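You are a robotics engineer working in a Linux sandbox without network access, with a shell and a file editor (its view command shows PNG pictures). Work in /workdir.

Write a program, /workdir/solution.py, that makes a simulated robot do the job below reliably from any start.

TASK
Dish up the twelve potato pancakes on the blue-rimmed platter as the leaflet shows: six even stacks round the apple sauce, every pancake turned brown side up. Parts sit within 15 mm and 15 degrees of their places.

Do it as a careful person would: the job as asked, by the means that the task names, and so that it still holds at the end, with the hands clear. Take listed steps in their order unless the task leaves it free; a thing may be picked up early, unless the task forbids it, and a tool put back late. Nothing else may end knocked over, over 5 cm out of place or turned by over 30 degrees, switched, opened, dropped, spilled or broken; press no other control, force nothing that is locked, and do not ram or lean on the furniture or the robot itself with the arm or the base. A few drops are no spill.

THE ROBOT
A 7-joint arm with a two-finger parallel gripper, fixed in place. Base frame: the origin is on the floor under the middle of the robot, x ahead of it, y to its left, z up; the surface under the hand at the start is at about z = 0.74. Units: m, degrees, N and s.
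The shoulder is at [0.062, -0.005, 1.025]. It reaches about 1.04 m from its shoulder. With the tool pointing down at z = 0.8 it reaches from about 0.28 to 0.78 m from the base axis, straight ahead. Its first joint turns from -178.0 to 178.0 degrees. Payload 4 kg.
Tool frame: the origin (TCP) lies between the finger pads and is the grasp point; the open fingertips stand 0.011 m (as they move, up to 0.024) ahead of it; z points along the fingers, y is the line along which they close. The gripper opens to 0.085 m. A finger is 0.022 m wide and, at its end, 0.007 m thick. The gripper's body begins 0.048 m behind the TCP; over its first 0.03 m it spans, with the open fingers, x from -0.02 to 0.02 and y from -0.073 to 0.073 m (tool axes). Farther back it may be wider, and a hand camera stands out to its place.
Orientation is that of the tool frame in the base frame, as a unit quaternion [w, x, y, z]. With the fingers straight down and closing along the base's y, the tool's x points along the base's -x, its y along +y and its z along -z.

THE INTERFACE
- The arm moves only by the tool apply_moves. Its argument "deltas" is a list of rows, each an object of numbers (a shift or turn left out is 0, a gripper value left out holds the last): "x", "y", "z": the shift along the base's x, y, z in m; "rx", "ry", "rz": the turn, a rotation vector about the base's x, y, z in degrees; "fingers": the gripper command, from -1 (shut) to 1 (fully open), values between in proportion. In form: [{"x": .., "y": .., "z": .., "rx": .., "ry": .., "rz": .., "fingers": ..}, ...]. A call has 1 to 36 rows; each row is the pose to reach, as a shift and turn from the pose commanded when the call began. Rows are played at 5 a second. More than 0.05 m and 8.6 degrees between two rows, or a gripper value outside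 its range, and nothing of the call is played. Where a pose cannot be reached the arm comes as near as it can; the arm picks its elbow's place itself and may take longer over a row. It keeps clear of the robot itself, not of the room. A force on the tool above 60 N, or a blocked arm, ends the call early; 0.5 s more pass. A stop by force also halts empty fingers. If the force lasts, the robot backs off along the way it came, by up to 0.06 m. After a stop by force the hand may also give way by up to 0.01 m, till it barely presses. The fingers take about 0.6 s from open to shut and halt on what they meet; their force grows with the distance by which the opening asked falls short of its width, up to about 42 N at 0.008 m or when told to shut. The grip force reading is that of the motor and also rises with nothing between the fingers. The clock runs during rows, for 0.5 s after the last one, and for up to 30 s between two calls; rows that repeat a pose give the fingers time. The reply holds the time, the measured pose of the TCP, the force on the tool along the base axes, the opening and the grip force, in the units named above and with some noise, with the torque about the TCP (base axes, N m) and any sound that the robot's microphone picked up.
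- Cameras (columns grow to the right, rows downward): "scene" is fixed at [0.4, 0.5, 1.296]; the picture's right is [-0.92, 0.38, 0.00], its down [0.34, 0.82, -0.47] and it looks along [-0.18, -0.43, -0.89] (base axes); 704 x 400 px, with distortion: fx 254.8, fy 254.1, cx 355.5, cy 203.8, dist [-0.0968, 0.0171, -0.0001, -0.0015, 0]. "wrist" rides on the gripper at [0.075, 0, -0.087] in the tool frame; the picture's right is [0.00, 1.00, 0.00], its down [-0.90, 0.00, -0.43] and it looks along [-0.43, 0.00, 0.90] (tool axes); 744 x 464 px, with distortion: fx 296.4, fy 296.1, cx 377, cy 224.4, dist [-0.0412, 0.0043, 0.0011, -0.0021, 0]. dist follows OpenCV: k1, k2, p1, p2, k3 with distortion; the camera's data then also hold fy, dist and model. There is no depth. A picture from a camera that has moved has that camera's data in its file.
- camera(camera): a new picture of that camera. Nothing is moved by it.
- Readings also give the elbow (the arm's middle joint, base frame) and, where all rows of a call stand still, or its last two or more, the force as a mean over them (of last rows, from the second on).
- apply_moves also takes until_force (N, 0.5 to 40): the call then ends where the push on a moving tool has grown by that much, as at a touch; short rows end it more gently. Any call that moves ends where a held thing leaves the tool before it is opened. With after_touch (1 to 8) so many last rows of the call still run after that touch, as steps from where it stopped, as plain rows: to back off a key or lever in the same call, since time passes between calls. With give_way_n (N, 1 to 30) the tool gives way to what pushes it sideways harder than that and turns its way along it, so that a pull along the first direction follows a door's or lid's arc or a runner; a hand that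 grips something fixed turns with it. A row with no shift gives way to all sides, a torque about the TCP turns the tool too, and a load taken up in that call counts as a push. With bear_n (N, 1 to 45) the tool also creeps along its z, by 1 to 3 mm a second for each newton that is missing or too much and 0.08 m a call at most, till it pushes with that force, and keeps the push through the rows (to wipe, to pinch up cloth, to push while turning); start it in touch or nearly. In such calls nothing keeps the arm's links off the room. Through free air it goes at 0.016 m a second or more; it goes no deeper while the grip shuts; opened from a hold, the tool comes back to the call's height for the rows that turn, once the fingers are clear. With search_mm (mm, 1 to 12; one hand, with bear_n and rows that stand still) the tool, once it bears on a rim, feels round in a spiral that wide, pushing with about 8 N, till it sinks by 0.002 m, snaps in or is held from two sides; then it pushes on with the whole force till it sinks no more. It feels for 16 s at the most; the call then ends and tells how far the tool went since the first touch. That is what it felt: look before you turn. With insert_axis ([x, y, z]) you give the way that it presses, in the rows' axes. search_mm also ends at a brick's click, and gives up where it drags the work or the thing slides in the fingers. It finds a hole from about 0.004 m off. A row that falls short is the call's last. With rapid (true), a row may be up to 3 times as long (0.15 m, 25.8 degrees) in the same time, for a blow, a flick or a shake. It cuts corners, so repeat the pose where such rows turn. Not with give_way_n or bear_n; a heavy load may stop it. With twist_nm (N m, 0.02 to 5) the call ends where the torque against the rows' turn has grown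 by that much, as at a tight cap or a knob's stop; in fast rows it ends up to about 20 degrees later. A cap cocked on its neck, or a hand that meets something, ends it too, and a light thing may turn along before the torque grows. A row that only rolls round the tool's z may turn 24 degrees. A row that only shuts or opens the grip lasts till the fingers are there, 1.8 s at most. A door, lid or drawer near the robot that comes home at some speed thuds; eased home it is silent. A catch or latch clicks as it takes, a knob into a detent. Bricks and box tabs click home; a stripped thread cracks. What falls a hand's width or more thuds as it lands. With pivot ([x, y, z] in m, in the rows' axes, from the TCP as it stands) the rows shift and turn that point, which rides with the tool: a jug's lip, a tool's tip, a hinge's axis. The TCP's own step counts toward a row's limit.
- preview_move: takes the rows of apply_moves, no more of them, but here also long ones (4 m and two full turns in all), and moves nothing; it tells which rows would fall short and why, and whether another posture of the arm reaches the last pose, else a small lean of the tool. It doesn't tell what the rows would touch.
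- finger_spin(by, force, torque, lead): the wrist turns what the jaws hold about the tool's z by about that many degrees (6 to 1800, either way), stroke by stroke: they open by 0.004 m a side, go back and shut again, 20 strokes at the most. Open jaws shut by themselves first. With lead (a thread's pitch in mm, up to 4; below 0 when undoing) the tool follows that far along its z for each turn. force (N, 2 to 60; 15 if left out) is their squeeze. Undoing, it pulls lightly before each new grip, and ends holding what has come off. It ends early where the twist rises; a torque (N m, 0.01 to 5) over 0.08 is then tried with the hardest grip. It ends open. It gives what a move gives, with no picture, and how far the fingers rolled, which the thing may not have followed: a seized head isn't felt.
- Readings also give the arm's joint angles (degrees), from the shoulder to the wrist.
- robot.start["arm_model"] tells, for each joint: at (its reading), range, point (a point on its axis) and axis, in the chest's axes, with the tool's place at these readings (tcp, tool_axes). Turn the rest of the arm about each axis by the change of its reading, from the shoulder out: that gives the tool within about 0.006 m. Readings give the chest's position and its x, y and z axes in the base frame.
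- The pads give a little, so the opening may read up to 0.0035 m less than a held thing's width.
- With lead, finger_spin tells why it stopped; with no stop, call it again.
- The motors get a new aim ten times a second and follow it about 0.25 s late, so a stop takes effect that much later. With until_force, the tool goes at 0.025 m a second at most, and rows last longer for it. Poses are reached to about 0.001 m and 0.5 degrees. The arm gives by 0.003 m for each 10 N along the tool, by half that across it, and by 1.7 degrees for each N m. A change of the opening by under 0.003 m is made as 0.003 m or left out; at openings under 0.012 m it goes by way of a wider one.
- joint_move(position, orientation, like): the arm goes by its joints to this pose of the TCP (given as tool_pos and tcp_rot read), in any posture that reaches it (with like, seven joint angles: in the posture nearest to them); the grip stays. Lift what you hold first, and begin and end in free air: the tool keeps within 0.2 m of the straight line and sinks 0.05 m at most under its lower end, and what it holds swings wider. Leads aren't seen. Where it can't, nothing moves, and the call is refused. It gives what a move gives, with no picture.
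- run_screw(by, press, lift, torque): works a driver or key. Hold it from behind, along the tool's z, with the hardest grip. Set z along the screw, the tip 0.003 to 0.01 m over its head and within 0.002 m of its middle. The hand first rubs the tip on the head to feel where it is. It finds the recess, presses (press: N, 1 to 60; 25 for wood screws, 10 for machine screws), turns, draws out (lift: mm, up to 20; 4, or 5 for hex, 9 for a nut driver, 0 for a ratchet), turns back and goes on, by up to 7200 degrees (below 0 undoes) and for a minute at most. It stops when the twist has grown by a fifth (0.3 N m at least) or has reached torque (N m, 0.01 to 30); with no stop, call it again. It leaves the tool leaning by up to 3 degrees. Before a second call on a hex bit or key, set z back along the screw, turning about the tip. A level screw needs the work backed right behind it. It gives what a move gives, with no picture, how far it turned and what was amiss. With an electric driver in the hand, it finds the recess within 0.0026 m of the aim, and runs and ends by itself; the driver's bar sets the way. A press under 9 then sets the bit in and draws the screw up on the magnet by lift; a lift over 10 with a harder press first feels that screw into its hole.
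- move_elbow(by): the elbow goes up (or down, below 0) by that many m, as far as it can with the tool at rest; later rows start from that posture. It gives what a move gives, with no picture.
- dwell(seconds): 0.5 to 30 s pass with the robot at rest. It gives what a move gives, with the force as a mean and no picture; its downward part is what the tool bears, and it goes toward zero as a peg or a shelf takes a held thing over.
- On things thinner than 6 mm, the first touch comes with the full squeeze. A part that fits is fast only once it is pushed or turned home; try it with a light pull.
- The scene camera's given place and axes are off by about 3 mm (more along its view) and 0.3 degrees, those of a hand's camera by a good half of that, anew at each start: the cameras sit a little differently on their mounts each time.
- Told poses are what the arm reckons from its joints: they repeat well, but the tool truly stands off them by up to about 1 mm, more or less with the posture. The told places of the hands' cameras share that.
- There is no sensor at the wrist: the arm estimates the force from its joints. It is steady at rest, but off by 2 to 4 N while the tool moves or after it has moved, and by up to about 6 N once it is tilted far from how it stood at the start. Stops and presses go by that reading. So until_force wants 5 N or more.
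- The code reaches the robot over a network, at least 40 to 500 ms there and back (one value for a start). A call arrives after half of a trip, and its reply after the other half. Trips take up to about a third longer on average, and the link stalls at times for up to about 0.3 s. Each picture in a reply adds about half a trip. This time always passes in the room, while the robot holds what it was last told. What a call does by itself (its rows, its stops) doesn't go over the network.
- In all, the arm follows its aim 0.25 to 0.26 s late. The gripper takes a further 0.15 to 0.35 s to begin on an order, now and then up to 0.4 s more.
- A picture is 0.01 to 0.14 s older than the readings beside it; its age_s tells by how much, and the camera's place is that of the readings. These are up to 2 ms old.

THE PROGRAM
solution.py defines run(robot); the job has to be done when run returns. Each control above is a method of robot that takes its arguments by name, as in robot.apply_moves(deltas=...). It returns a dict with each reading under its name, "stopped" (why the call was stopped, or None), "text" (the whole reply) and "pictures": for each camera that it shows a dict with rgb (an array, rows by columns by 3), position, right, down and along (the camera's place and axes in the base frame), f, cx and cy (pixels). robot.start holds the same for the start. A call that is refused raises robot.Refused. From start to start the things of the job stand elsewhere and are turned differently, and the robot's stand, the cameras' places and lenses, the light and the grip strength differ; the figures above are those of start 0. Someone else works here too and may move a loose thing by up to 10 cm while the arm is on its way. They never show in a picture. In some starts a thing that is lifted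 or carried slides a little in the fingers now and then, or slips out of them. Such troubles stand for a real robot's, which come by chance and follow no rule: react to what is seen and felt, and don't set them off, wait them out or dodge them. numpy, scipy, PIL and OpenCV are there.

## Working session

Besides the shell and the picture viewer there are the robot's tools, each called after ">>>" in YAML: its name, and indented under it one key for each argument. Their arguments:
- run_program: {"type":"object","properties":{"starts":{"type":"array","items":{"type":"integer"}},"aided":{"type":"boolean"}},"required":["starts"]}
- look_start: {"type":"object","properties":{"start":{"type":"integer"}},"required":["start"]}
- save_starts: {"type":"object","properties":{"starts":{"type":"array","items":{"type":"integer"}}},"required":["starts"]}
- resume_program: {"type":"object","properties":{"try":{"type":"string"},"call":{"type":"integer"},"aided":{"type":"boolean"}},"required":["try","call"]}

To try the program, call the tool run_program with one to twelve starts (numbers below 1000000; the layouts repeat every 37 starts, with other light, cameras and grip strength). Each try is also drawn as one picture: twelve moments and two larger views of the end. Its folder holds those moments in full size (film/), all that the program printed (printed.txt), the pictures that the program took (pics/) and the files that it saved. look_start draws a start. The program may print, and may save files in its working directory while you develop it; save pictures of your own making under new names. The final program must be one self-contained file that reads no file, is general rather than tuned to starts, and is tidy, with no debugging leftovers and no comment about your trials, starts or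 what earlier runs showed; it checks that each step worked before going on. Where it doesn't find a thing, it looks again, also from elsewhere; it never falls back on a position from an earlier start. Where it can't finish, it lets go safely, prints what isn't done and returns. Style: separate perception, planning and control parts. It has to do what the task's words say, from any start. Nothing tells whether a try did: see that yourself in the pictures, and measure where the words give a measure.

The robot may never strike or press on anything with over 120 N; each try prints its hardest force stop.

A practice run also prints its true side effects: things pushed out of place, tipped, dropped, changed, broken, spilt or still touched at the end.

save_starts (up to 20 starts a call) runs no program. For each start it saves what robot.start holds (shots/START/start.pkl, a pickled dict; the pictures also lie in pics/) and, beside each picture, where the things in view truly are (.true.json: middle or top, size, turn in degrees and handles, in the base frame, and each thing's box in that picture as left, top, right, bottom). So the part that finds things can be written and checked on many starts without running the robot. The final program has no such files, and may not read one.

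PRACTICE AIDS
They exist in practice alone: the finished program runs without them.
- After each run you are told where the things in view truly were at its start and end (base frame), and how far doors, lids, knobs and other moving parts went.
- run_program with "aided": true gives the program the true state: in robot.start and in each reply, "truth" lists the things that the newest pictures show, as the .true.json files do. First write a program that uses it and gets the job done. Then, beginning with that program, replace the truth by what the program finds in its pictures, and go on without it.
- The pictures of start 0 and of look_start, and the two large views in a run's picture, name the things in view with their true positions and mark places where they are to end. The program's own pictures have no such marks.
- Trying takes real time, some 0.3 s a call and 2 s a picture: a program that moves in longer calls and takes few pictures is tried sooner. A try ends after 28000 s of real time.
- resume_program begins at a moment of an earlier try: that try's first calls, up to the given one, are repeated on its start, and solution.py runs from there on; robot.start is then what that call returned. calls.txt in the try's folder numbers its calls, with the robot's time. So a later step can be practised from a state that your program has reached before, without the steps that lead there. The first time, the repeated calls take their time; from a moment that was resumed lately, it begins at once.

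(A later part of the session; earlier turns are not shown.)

```bash
cd /workdir && cat my/build.sh && wc -l my/src/*.py && cat my/src/0_head.py my/src/1_perception.py
```

```text
#!/bin/bash
cd /workdir; cat my/src/[0-4]_*.py > my/final.py
if [ "$1" = dev ]; then cat my/final.py my/dev.py > solution.py; else cp my/final.py solution.py; fi
  231 my/src/0_head.py
  457 my/src/1_perception.py
  381 my/src/2_planning.py
  138 my/src/3_control.py
  269 my/src/4_job.py
 1476 total
"""Dish up twelve potato pancakes in six stacks round the apple sauce, brown side up.

The order is the leaflet's: the cup goes to the middle of the platter, then come a
ring of six pancakes and a second ring on top.  A pancake that lies pale side up is
taken with the hand leaning one way, stood on a rack with the hand leaning the other
way, and left to tip over; then it is served like the others.

Parts: shared geometry, perception, planning, control, and the job itself.
Lengths are in m, angles in degrees, places in the base frame.
"""
from contextlib import suppress
from dataclasses import dataclass, field, replace
from functools import cache

import cv2
import numpy as np
from scipy.optimize import least_squares
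from scipy.spatial.transform import Rotation

# ============================================================================
# Shared geometry
# ============================================================================

UP = np.array([0.0, 0.0, 1.0])

TABLE = 0.74
RACK_TOP = TABLE + 0.018
RACK_HALF = np.array([0.137, 0.092])
PLATTER_FLOOR = TABLE + 0.006
PLATTER_RIM = TABLE + 0.016
PLATTER_RADIUS = 0.135
PLATTER_FLAT_RADIUS = 0.112
BLUE_BAND_RADIUS, BLUE_BAND_Z = 0.1265, TABLE + 0.0135
CAKE_RADIUS, CAKE_THICKNESS = 0.029, 0.012
CUP_RADIUS, CUP_HEIGHT = 0.027, 0.040
SAUCE_RADIUS, SAUCE_ABOVE_MIDDLE = 0.0225, 0.018
LEAFLET_HALF_WIDTH, LEAFLET_DEPTH, LEAFLET_HEIGHT, LEAFLET_LEAN = 0.21, 0.20, 0.27, 26.0

STACKS, LAYERS = 6, 2
RING_RADIUS = 0.081

FULL_OPENING, OPEN, CLOSED_ON_CAKE = 0.085, 0.072, 0.052
PAD_HALF_WIDTH = 0.011
CAMERA_IN_TOOL = np.array([0.075, 0.0, -0.087])


class Setback(Exception):
    """A step did not work out; the job looks again and goes on from what it sees."""


def unit(vector):
    return vector / np.linalg.norm(vector, axis=-1, keepdims=True)


def bearing(degrees):
    """Level unit vector(s) that point to the given compass angle(s)."""
    angle = np.radians(degrees)
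    return np.stack([np.cos(angle), np.sin(angle), np.zeros_like(angle)], axis=-1)


def heading_of(vector):
    return np.degrees(np.arctan2(vector[..., 1], vector[..., 0]))


def angle_between(a, b):
    return np.degrees(np.arccos(np.clip(np.sum(a * b, axis=-1), -1.0, 1.0)))


def level_distance(a, b):
    return np.linalg.norm(np.asarray(a)[..., :2] - np.asarray(b)[..., :2], axis=-1)


def at_height(point, z):
    return np.array([point[0], point[1], z])


def plane_axes(normal):
    """Two unit vectors that span the plane across `normal`; the first is level."""
    first = np.cross(UP, normal)
    first = unit(first) if np.linalg.norm(first) > 1e-6 else np.array([1.0, 0.0, 0.0])
    return first, np.cross(normal, first)


def disc_points(centre, normal, *radii):
    """Points on circles of the given radii round `centre`, in the plane across `normal`."""
    spokes = bearing(np.arange(0, 360, 10))[:, :2] @ np.array(plane_axes(normal))
    return centre + np.array(radii)[:, None, None] * spokes


def hand_axes(heading, tilt):
    """Tool axes, as columns: pointing down, camera toward `heading`, then leaned to raise the camera."""
    heading, tilt = np.broadcast_arrays(heading, np.radians(tilt))
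    ahead, sin, cos = bearing(heading), np.sin(tilt)[..., None], np.cos(tilt)[..., None]
    x, z = cos * ahead + sin * UP, sin * ahead - cos * UP
    return np.stack([x, np.cross(z, x), z], axis=-1)


@dataclass
class Pose:
    """Place and axes (as columns) of the tool; either one pose or a batch of them."""
    place: np.ndarray
    axes: np.ndarray

    def __getitem__(self, index):
        return Pose(self.place[index], self.axes[index])

    def shifted(self, by):
        return Pose(self.place + by, self.axes)

    def to_base(self, points):
        return points @ np.swapaxes(self.axes, -1, -2) + self.place[..., None, :]


@dataclass
class Hold:
    """How a thing sits in the hand: its middle in the tool frame, and the hand's tilt that levels it."""
    centre: np.ndarray
    tilt: float
    is_cup: bool = False

    @property
    def normal(self):
        return hand_axes(0.0, self.tilt)[2]

    def rim(self):
        """Points round the thing's upper and lower edge, in the tool frame."""
        radius, height = (CUP_RADIUS, CUP_HEIGHT) if self.is_cup else (CAKE_RADIUS, CAKE_THICKNESS)
        ring = radius * bearing(np.arange(0, 360, 30))
        return self.centre + np.vstack([ring + height / 2 * UP, ring - height / 2 * UP]) @ hand_axes(0.0, self.tilt)


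@dataclass(eq=False)
class Pancake:
    """A pancake, or a stack of `layers`: middle and upward normal of the top one; those below lie `skew` aside."""
    centre: np.ndarray
    normal: np.ndarray
    brown_up: bool = True
    layers: int = 1
    misfit: float = 0.0
    seen_by: int = 0
    skew: np.ndarray = field(default_factory=lambda: np.zeros(3))

    @property
    def tilt(self):
        return angle_between(self.normal, UP)

    @property
    def centres(self):
        """The middles of all layers, from the top down."""
        depth = np.arange(self.layers)[:, None]
        return self.centre - depth * CAKE_THICKNESS * UP + (depth > 0) * self.skew


@dataclass(eq=False)
class Placed:
    """Where a rack's middle or the middle of the leaflet's front edge is, and its heading."""
    centre: np.ndarray
    heading: float

    def local(self, points):
        offset = np.asarray(points)[..., :2] - self.centre[:2]
        return np.stack([offset @ bearing(self.heading + turn)[:2] for turn in (0, 90)], axis=-1)


@dataclass
class Scene:
    """What the robot believes to be on the table."""
    platter: np.ndarray = None
    cup: np.ndarray = None
    leaflet: Placed = None
    racks: list = field(default_factory=list)
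    pancakes: list = field(default_factory=list)

    def on_platter(self, point):
        return level_distance(point, self.platter) < PLATTER_FLAT_RADIUS

    def without(self, thing):
        """The scene once the cup, a pancake or the top of a stack has been taken away."""
        if not isinstance(thing, Pancake):
            return replace(self, cup=None)
        rest = [cake for cake in self.pancakes if cake is not thing]
        if thing.layers > 1:
            rest.append(Pancake(thing.centres[1], UP, layers=thing.layers - 1))
        return replace(self, pancakes=rest)

    def with_pancake_at(self, place):
        """The scene once a pancake has been laid at `place`, on whatever lay there."""
        under = [cake for cake in self.pancakes if level_distance(cake.centre, place) < CAKE_RADIUS]
        top = Pancake(place, UP, layers=1 + sum(cake.layers for cake in under))
        return replace(self, pancakes=[cake for cake in self.pancakes if cake not in under] + [top])


def fingertip(opening):
    """How far the fingertips stand ahead of the TCP; they advance as they close."""
    link = 0.0571
    return np.sqrt(link ** 2 - (opening / 2 - 0.005) ** 2) - 0.032


def prism(outline, x_from, x_to):
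    return np.array([(x, y, z) for y, z in outline for x in (x_from, x_to)])


def block(x_from, x_to, half_y, z_from, z_to):
    return prism([(y, z) for y in (-half_y, half_y) for z in (z_from, z_to)], x_from, x_to)


def finger_parts(opening):
    """Corners of the two fingers, in the tool frame."""
    y, z = opening / 2, fingertip(opening)
    outline = [(y, z), (y + 0.007, z), (y + 0.014, z - 0.009), (y + 0.014, z - 0.038), (y, z - 0.038)]
    finger = prism(outline, -PAD_HALF_WIDTH, PAD_HALF_WIDTH)
    return [finger, finger * [1, -1, 1]]


def knuckle_parts(opening):
    """Corners of the links behind the fingers and of the palm, in the tool frame."""
    y, z = opening / 2, fingertip(opening)
    outline = [(y + 0.002, z - 0.036), (y + 0.018, z - 0.036), (y + 0.031, z - 0.043),
               (0.07, -0.09), (0.0, -0.09), (0.0, -0.07)]
    links = prism(outline, -0.02, 0.02)
    return [links, links * [1, -1, 1], block(-0.02, 0.02, 0.022, -0.09, -0.048)]


def wrist_parts():
    """Corners of the rest of the hand: connector, camera, its housing and the wrist tube."""
    camera = np.array([(x, y, z) for y in (-0.016, 0.016)
                       for x, z in ((0.089, -0.081), (0.097, -0.102), (0.04, -0.125), (0.06, -0.092))])
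    tube = np.vstack([radius * bearing(np.arange(0, 360, 45)) + z * UP
                      for radius, z in ((0.04, -0.10), (0.05, -0.35))])
    return [block(-0.056, -0.03, 0.016, -0.12, -0.08), camera, block(0.03, 0.082, 0.05, -0.165, -0.14), tube]


# ============================================================================
# Perception
# ============================================================================

FOOD_WARMTH = 0.26      # colour measures, all relative to the green of the table
BLUE_WARMTH = -0.35
BROWN_REDNESS = 0.29
SAUCE_YELLOWNESS = 0.32
GOOD_MISFIT, DOUBTFUL_MISFIT, WORST_MISFIT, WORST_MISFIT_ON_PLATTER = 0.15, 0.3, 0.45, 0.6
MOST_SWELL = 2.0        # mm
SQUEEZED_LOOK = np.array([-0.001, 0.002, -1.0])     # how far a squeezed pancake seems to have slid


class View:
    """One picture, its camera model and the colour measures taken from it."""

    def __init__(self, picture, tool=None, opening=FULL_OPENING):
        self.origin = np.array(picture["position"], float)
        self.axes = np.array([picture[name] for name in ("right", "down", "along")], float)
        self.focal = np.array([picture["f"], picture.get("fy", picture["f"])])
        self.principal = np.array([picture["cx"], picture["cy"]])
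        self.distortion = np.array(picture.get("dist", np.zeros(5)), float)
        rgb = cv2.GaussianBlur(np.asarray(picture["rgb"], np.float32), (0, 0), 0.8)
        self.clear = np.ones(rgb.shape[:2], np.float32)
        if tool is not None:
            self._mask_hand(tool, opening)
        red, green, blue = cv2.split(np.log(rgb + 6))
        redness, yellowness = red - green, green - blue
        table = self._table_colour(redness, yellowness, rgb[..., 1])
        redness, yellowness = redness - table[0], yellowness - table[1]
        off_green = cv2.GaussianBlur(np.hypot(redness, yellowness), (0, 0), 1.0)
        red_cut_off, green_cut_off = cv2.split(np.clip((rgb[..., :2] - 238) / 12, 0, 1))
        self.redness = redness + red_cut_off * np.maximum(0.16 - redness, 0)
        self.yellowness = yellowness + green_cut_off * 0.12
        self.warmth = self.redness + self.yellowness
        self.food = ((self.warmth > FOOD_WARMTH) & (rgb[..., 0] > 0.7 * table[2])).astype(np.float32)
        self.blue = (self.warmth < BLUE_WARMTH).astype(np.float32)
        self.green = (off_green < 0.11).astype(np.float32)
        ridges = cv2.morphologyEx(red, cv2.MORPH_TOPHAT, np.ones((7, 7), np.uint8))
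        self.wire = np.clip(ridges / 0.15, 0, 1) * (1 - np.maximum(self.food, self.blue))

    def _mask_hand(self, tool, opening):
        for corners in finger_parts(opening) + knuckle_parts(opening):
            local = (tool.to_base(corners) - self.origin) @ self.axes.T
            pixels = local[:, :2] / local[:, 2:] * self.focal + self.principal
            cv2.fillConvexPoly(self.clear, cv2.convexHull(pixels.astype(np.int32)), 0)
        self.clear = cv2.erode(self.clear, np.ones((13, 13), np.uint8))

    def _table_colour(self, redness, yellowness, brightness):
        """The commonest greenish colour; it serves as the picture's white balance."""
        greenish = ((yellowness - redness > 0.1) & (yellowness > 0.03) & (yellowness < 0.4)
                    & (redness < 0.17) & (brightness > 40) & (brightness < 215) & (self.clear > 0))
        if greenish.sum() < 500:
            return 0.0, 0.22, 100.0
        return [np.median(measure[greenish]) for measure in (redness, yellowness, brightness)]

    def project(self, points):
        """Pixels of base-frame points; points outside the lens's field land far off the picture."""
        local = (points - self.origin) @ self.axes.T
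        depth = np.maximum(local[..., 2], 1e-4)
        x, y = local[..., 0] / depth, local[..., 1] / depth
        k1, k2, p1, p2, k3 = self.distortion
        r2 = np.minimum(x * x + y * y, 10.0)
        radial = 1 + r2 * (k1 + r2 * (k2 + r2 * k3))
        bent = np.stack([x * radial + 2 * p1 * x * y + p2 * (r2 + 2 * x * x),
                         y * radial + 2 * p2 * x * y + p1 * (r2 + 2 * y * y)], axis=-1)
        return np.where((r2 < 4.0)[..., None], bent * self.focal + self.principal, -1e3)

    def sample(self, points, *measures):
        """Whether each point is in clear view, then the named measures there."""
        pixels = np.atleast_2d(self.project(points).T).T.astype(np.float32)
        pixels = pixels.reshape(-1, *pixels.shape[-2:]) if pixels.ndim < 3 else pixels
        values = [cv2.remap(getattr(self, name), pixels, None, cv2.INTER_LINEAR).reshape(points.shape[:-1])
                  for name in ("clear", *measures)]
        return [values[0] > 0.99, *values[1:]]

    def shows(self, centre, radius=0.035):
        """The share of a level ring round `centre` that is in clear view."""
        return self.sample(disc_points(centre, UP, radius))[0].mean()


class Grid:
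    """A square map of the table, seen from above."""

    def __init__(self, centre, reach, cell):
        self.cell = cell
        self.corner = np.asarray(centre[:2]) - reach
        self.size = int(round(2 * reach / cell)) + 1
        self.xy = self.corner + cell * np.moveaxis(np.indices((self.size, self.size)), 0, -1)

    def points(self, z):
        return np.dstack([self.xy, np.full(self.xy.shape[:2], z)])

    def index(self, points):
        cells = np.clip(np.rint((points[..., :2] - self.corner) / self.cell), 0, self.size - 1).astype(int)
        return cells[..., 0], cells[..., 1]

    def paint(self, views, measure, z):
        """A measure's mean over the views on the plane at height z, and where it is known."""
        total, count = np.zeros((2, self.size, self.size), np.float32)
        points = self.points(z)
        for view in views:
            clear, values = view.sample(points, measure)
            total += clear * values
            count += clear
        return total / np.maximum(count, 1), count > 0

    def match(self, image, *zones):
        """For each cell, the weighted means of `image` over (weight, mask) zones centred there."""
        kernel = sum(weight * mask / mask.sum() for weight, mask in zones)
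        return cv2.filter2D(image.astype(np.float32), -1, kernel.astype(np.float32),
                            borderType=cv2.BORDER_CONSTANT)

    def offsets(self, reach):
        cells = int(reach / self.cell)
        return self.cell * (np.moveaxis(np.indices((2 * cells + 1,) * 2), 0, -1) - cells)

    def peak(self, score):
        index = np.unravel_index(np.argmax(score), score.shape)
< truncated lines 362-398 >
...cal):
        outside = np.max(np.abs(local) - RACK_HALF, axis=-1)
        return ((0.5, np.abs(outside + 0.002) < 0.003), (0.5, outside < -0.005),
                (-1, (outside > 0.004) & (outside < 0.016)))

    allowed = known & (level_distance(grid.xy, near) < reach)
    for other in avoid:
        allowed &= level_distance(grid.xy, other) > 0.18
    if not allowed.any():
        return None
    score, rack = best_placement(grid, wire, zones, 0.19, np.arange(0, 180, 4.0), allowed)
    return rack if score > 0.12 else None


def find_leaflet(views, platter):
    """The leaflet's front edge: a straight border behind the platter, with table before and beside it."""
    grid = Grid(platter, 0.75, 0.005)
    green, known = grid.paint(views, "green", TABLE)

    def zones(local):
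        behind, aside = local[..., 0], np.abs(local[..., 1]) - LEAFLET_HALF_WIDTH
        return ((0.4, (aside < 0) & (behind < -0.003) & (behind > -0.025)),
                (-0.4, (aside < 0) & (behind > 0.003) & (behind < 0.025)),
                (0.2, (aside > 0.012) & (aside < 0.04) & (np.abs(behind - 0.01) < 0.015)))

    outward = heading_of(platter)
    allowed = ((grid.xy - platter[:2]) @ bearing(outward)[:2] > 0.12) & (level_distance(grid.xy, platter) < 0.5)
    score, leaflet = best_placement(grid, known * (2 * green - 1), zones, 0.26,
                                    outward + np.arange(-60, 61, 4.0), allowed)
    return leaflet if score > 0.55 else None


def find_blobs(views, near, reach):
    """Places where something of a pancake's or the sauce's colour and size may lie."""
    grid = Grid(near, reach + 0.06, 0.002)
    points = grid.points(RACK_TOP + 0.005)
    distance = np.linalg.norm(grid.offsets(0.05), axis=-1)
    blobs = []
    for view in views:
        clear, food = view.sample(points, "food")
        score = grid.match(food * clear, (1, distance < 0.02), (-1, (distance > 0.038) & (distance < 0.048)))
        score = cv2.GaussianBlur(score, (0, 0), 2.0)
        peaks = (score > 0.25) & (score >= cv2.dilate(score, np.ones((17, 17), np.uint8)))
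        blobs += zip(score[peaks], points[peaks])
    blobs.sort(key=lambda blob: -blob[0])
    return [place for _, place in blobs if level_distance(place, near) < reach]


class Outline:
    """The edge of a round thing in several views, as sight lines that graze it."""

    SPOKES = np.arange(0, 360, 7.5)
    RADII = np.arange(0.0, 0.046, 0.0005)
    FAN = np.radians(np.arange(-80, 81, 8))

    def __init__(self, views, centre):
        origins, planes, ends, self.spokes_in_view = [], [], [], 0
        for view in views:
            across, along = plane_axes(unit(centre - view.origin))
            spokes = bearing(self.SPOKES)[:, :2] @ np.array([across, along])
            clear, warmth = view.sample(centre + self.RADII[:, None] * spokes[:, None], "warmth")
            if clear[:, :30].mean() < 0.7:
                continue
            half_core = np.clip(0.5 * np.median(warmth[clear & (self.RADII < 0.012)]), 0.2, 0.42)
            votes = np.clip((warmth - half_core) / 0.1, -1.5, np.where(self.RADII < 0.035, 1.0, 0.2))
            last = np.argmax(np.cumsum(clear * votes, axis=1), axis=1)
            beyond = np.minimum(last + 5, len(self.RADII) - 1)
            in_view = clear[np.arange(len(last)), beyond] & clear[np.arange(len(last)), last]
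            found = in_view & (last > 4) & (last < len(self.RADII) - 4)
            self.spokes_in_view += in_view.sum()
            edge = centre + (self.RADII[last[found], None] + 0.00025) * spokes[found]
            sight = unit(edge - view.origin)
            sideways = unit(np.cross(sight, spokes[found]))
            outward = np.cross(sideways, sight)
            planes.append(np.cos(self.FAN)[:, None] * outward[:, None] + np.sin(self.FAN)[:, None] * sideways[:, None])
            ends.append(edge)
            origins.append(view.origin)
        self.origins = origins
        self.planes = np.concatenate(planes) if planes else np.zeros((0, len(self.FAN), 3))
        self.offsets = np.einsum("nkj,nj->nk", self.planes, np.concatenate(ends) if ends else np.zeros((0, 3)))

    def __len__(self):
        return len(self.planes)

    def gaps(self, centres, normal, radius, height, rounding):
        """By how many mm each sight line passes outside one or more like cylinders with rounded edges."""
        axial = np.abs(self.planes @ normal)
        extent = ((radius - rounding) * np.sqrt(np.maximum(1 - axial ** 2, 1e-9))
                  + (height / 2 - rounding) * axial + rounding)
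        return 1000 * np.min([np.max(self.offsets - self.planes @ centre - extent, axis=1)
                              for centre in np.atleast_2d(centres)], axis=0)

    def fit(self, shape, start, scale, firmness=0.0):
        """Fit the values that `shape` turns into cylinders; `firmness` ties them to their start.

        Blur makes bright things look a little larger, so a common swell is fitted too.  Gives the
        values and the misfit: 0 where all the visible edge lies on the model, 1 where none does.
        """
        def residuals(steps):
            gaps = self.gaps(*shape(start + scale * steps[1:])) - MOST_SWELL * np.tanh(steps[0] / MOST_SWELL)
            return np.r_[gaps / np.sqrt(1 + (gaps / 2.0) ** 2), 1.5 * steps[0], firmness * steps[1:]]

        result = least_squares(residuals, np.zeros(len(start) + 1), xtol=1e-3, ftol=1e-3, max_nfev=30)
        agreement = np.sum(1 - (result.fun[:len(self)] / 2.0) ** 2)
        return start + scale * result.x[1:], 1 - agreement / max(self.spokes_in_view, 1)


def cake_shape(centres, normal):
    return centres, normal, CAKE_RADIUS + 0.0005, CAKE_THICKNESS, 0.004


def sauce_shape(cup):
    return cup + SAUCE_ABOVE_MIDDLE * UP, UP, SAUCE_RADIUS, 0.0, 0.0


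def is_deep_yellow(views, place):
    """Whether the food at `place` is yellower than any pancake, at least where it doesn't shine."""
    disc = disc_points(place, UP, *np.arange(0.002, 0.018, 0.002))
    samples = [view.sample(disc, "food", "yellowness", "redness") for view in views]
    excess = np.concatenate([(yellow - red)[clear & (food > 0.5)] for clear, food, yellow, red in samples])
    return len(excess) > 30 and np.percentile(excess, 90) > SAUCE_YELLOWNESS


def is_on_table(views, place):
    """Whether the table's green shows round `place`."""
    ring = disc_points(place, UP, 0.04, 0.05, 0.06)
    return any(np.mean(np.multiply(*view.sample(ring, "green"))) > 0.2 for view in views)


def fit_cup(views, guess, scene):
    """The middle of the upright cup near `guess`, or None; its sauce is yellower and smaller than a pancake."""
    fits = []
    for floor in [PLATTER_FLOOR] if scene.on_platter(guess) else floors_at(scene, guess):
        centre, misfit = at_height(guess, floor + CUP_HEIGHT / 2), 1.0
        for _ in range(3):
            outline = Outline(views, sauce_shape(centre)[0])
            if len(outline) >= 20:
                place, misfit = outline.fit(lambda v: sauce_shape(at_height(v, centre[2])), centre[:2], 0.001)
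                centre = at_height(place, centre[2])
        fits.append((misfit, len(outline.origins), centre))
    misfit, seen_by, centre = min(fits, key=lambda fit: fit[0])
    expected = is_deep_yellow(views, guess) or (scene.cup is not None and level_distance(scene.cup, centre) < 0.015)
    return centre if (expected and misfit < 0.55) or (seen_by > 1 and misfit < 0.21) else None


def misfit_of(cake):
    return cake.misfit


def floors_at(scene, place):
    """The heights of what may bear a thing at `place`."""
    if scene.on_platter(place):
        return PLATTER_FLOOR + CAKE_THICKNESS * np.arange(3)
    if any(np.all(np.abs(rack.local(place)) < RACK_HALF - 0.015) for rack in scene.racks):
        return np.array([RACK_TOP])
    return np.array([TABLE, RACK_TOP])


def fit_flat(outline, guess, scene):
    """The level pancake or stack that fits the outline best; a stack is skew if that fits much better."""
    def fit(start, z, layers):
        def cake(values):
            skew = at_height(values[2:], 0.0) if len(values) > 2 else np.zeros(3)
            return Pancake(at_height(values, z), UP, layers=layers, skew=skew)

        values, misfit = outline.fit(lambda v: cake_shape(cake(v).centres, UP), start, 0.001)
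        return replace(cake(values), misfit=misfit)

    heights = floors_at(scene, guess) + CAKE_THICKNESS / 2
    on_platter = scene.on_platter(guess)
    best = min((fit(guess[:2], z, 1 + index * on_platter) for index, z in enumerate(heights)), key=misfit_of)
    if on_platter and len(outline.origins) > 1 and best.misfit > GOOD_MISFIT:
        skew = min((fit(np.r_[guess[:2] - aside / 2, aside], heights[layers - 1], layers) for layers in (2, 3)
                    for aside in 0.016 * bearing(np.arange(0, 360, 60))[:, :2]), key=misfit_of)
        if skew.misfit < best.misfit - 0.05:
            return skew
    return best


def fit_leaning(outline, guess, scene):
    """The freely turned pancake that fits the outline best, set down on a floor that is near enough."""
    def normal(values):
        return Rotation.from_rotvec([values[3], values[4], 0.0]).apply(UP)

    values, misfit = min((outline.fit(lambda v: cake_shape(v[:3], normal(v)), np.r_[guess, 0.6 * lean[:2]],
                                      np.array([0.001, 0.001, 0.001, 0.04, 0.04]))
                          for lean in bearing(np.arange(0, 360, 90))), key=lambda fit: fit[1])
    cake = Pancake(values[:3], normal(values) * np.sign(normal(values)[2]), misfit=misfit)
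    tilt = np.radians(cake.tilt)
    lowest = cake.centre[2] - (CAKE_RADIUS - 0.004) * np.sin(tilt) - 0.002 * np.cos(tilt) - 0.003
    rise = min(floors_at(scene, cake.centre) - lowest, key=abs)
    if abs(rise) < 0.008:
        sight = np.mean(outline.origins, axis=0) - cake.centre
        cake.centre = cake.centre + rise * sight / sight[2]
    elif rise > 0:
        cake.misfit = 1.0
    return cake


def face_redness(views, centre, normal):
    """How red the face is that `normal` points out of, in the views that show it; else None."""
    face = disc_points(centre + normal * CAKE_THICKNESS / 2, normal, 0.005, 0.011, 0.017)
    values = [redness[clear] for view in views if angle_between(unit(view.origin - centre), normal) < 80
              for clear, redness in [view.sample(face, "redness")]]
    values = np.concatenate(values) if values else []
    return np.percentile(values, 65) if len(values) > 30 else None


def fit_pancake(views, guess, scene):
    """The pancake or stack near `guess`, flat if that explains its outline; or None."""
    cake = None
    for _ in range(3):
        outline = Outline(views, guess)
        if len(outline) < 20:
            return None
        cake = fit_flat(outline, guess, scene)
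        if len(outline.origins) > 1 and cake.misfit > GOOD_MISFIT:
            leaning = fit_leaning(outline, guess, scene)
            if leaning.tilt > 8 and leaning.misfit < cake.misfit - (0.1 if cake.misfit < DOUBTFUL_MISFIT else 0.02):
                cake = leaning
        moved, guess = np.linalg.norm(cake.centre + cake.skew / 2 - guess), cake.centre + cake.skew / 2
        if moved < 0.003:
            break
    worst = WORST_MISFIT_ON_PLATTER if scene.on_platter(cake.centre) else WORST_MISFIT
    if cake.misfit > (worst if cake.tilt < 60 else DOUBTFUL_MISFIT) or cake.centre[2] > TABLE + 0.06:
        return None
    redness = face_redness(views, cake.centre, cake.normal)
    if redness is None:
        cake.normal = -cake.normal
        redness = face_redness(views, cake.centre, cake.normal)
    if redness is None:
        return None
    return replace(cake, brown_up=redness > BROWN_REDNESS, seen_by=len(outline.origins))


def is_behind_leaflet(scene, place):
    if scene.leaflet is None:
        return False
    behind, aside = scene.leaflet.local(place)
    return behind > 0 and abs(aside) < LEAFLET_HALF_WIDTH + 0.5 * behind


def find_food(views, near, reach, scene):
    """The pancakes within `reach` of `near`, and the cup if it is there too."""
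    pancakes, cup, tried = [], None, []
    for place in find_blobs(views, near, reach):
        if (any(level_distance(place, other) < 0.012 for other in tried) or is_behind_leaflet(scene, place)
                or any(level_distance(place, cake.centre) < 0.025 for cake in pancakes)):
            continue
        tried.append(place)
        if level_distance(place, scene.platter) > PLATTER_RADIUS + CAKE_RADIUS and not is_on_table(views, place):
            continue
        if cup is None:
            cup = fit_cup(views, place, scene)
        if is_deep_yellow(views, place) or (cup is not None and level_distance(cup, place) < CUP_RADIUS):
            continue
        cake = fit_pancake(views, place, scene)
        if cake and all(np.linalg.norm(cake.centre - other.centre) > 0.02 for other in pancakes):
            pancakes.append(cake)
    return [cake for cake in pancakes if cup is None or level_distance(cake.centre, cup) > CUP_RADIUS], cup


def lies_as_believed(view, thing):
    """Whether a close picture shows the pancake, or the cup, where it is believed to be.

    Either food fills that place, or, where glare hides that, its outline is found there.
    """
    centres, normal, radius, *rest = (cake_shape(thing.centres, thing.normal) if isinstance(thing, Pancake)
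                                      else sauce_shape(thing[None]))
    clear, warmth = view.sample(disc_points(centres[0], normal, radius - 0.005), "warmth")
    if clear.mean() > 0.4 and np.mean(warmth[clear] > FOOD_WARMTH) > 0.9:
        return True
    outline = Outline([view], centres[0])
    if len(outline) < 10:
        return False
    shift, misfit = outline.fit(lambda by: (centres + by, normal, radius, *rest), np.zeros(3), 0.001, firmness=0.5)
    return misfit < WORST_MISFIT and np.linalg.norm(shift) < 0.008


def platter_has_moved(view, platter):
    """Whether the picture shows no blue band where it should."""
    radii = BLUE_BAND_RADIUS + np.arange(-0.004, 0.0041, 0.002)
    band = at_height(platter, BLUE_BAND_Z) + radii[:, None, None] * bearing(np.arange(0, 360, 3))
    clear, blue, food = view.sample(band, "blue", "food")
    in_view = clear.all(axis=0) & (food.max(axis=0) < 0.5)
    return in_view.sum() > 8 and np.mean(blue.max(axis=0)[in_view] > 0.5) < 0.5


def fit_in_hand(view, tool, hold):
    """How the held pancake sits between the pads now, where it may have slid or turned; None if unclear."""
    def slid(by):
        return replace(hold, centre=hold.centre + [by[0], 0.0, by[1]], tilt=hold.tilt + by[2])

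    def shape(by):
        return cake_shape(tool.place + tool.axes @ slid(by).centre, tool.axes @ slid(by).normal)

    outline = Outline([view], shape(np.zeros(3))[0])
    if len(outline) < 16:
        return None
    by, misfit = outline.fit(shape, np.zeros(3), np.array([0.001, 0.001, 2.0]), firmness=0.3)
    return slid(by - SQUEEZED_LOOK) if misfit < 0.6 else None
```

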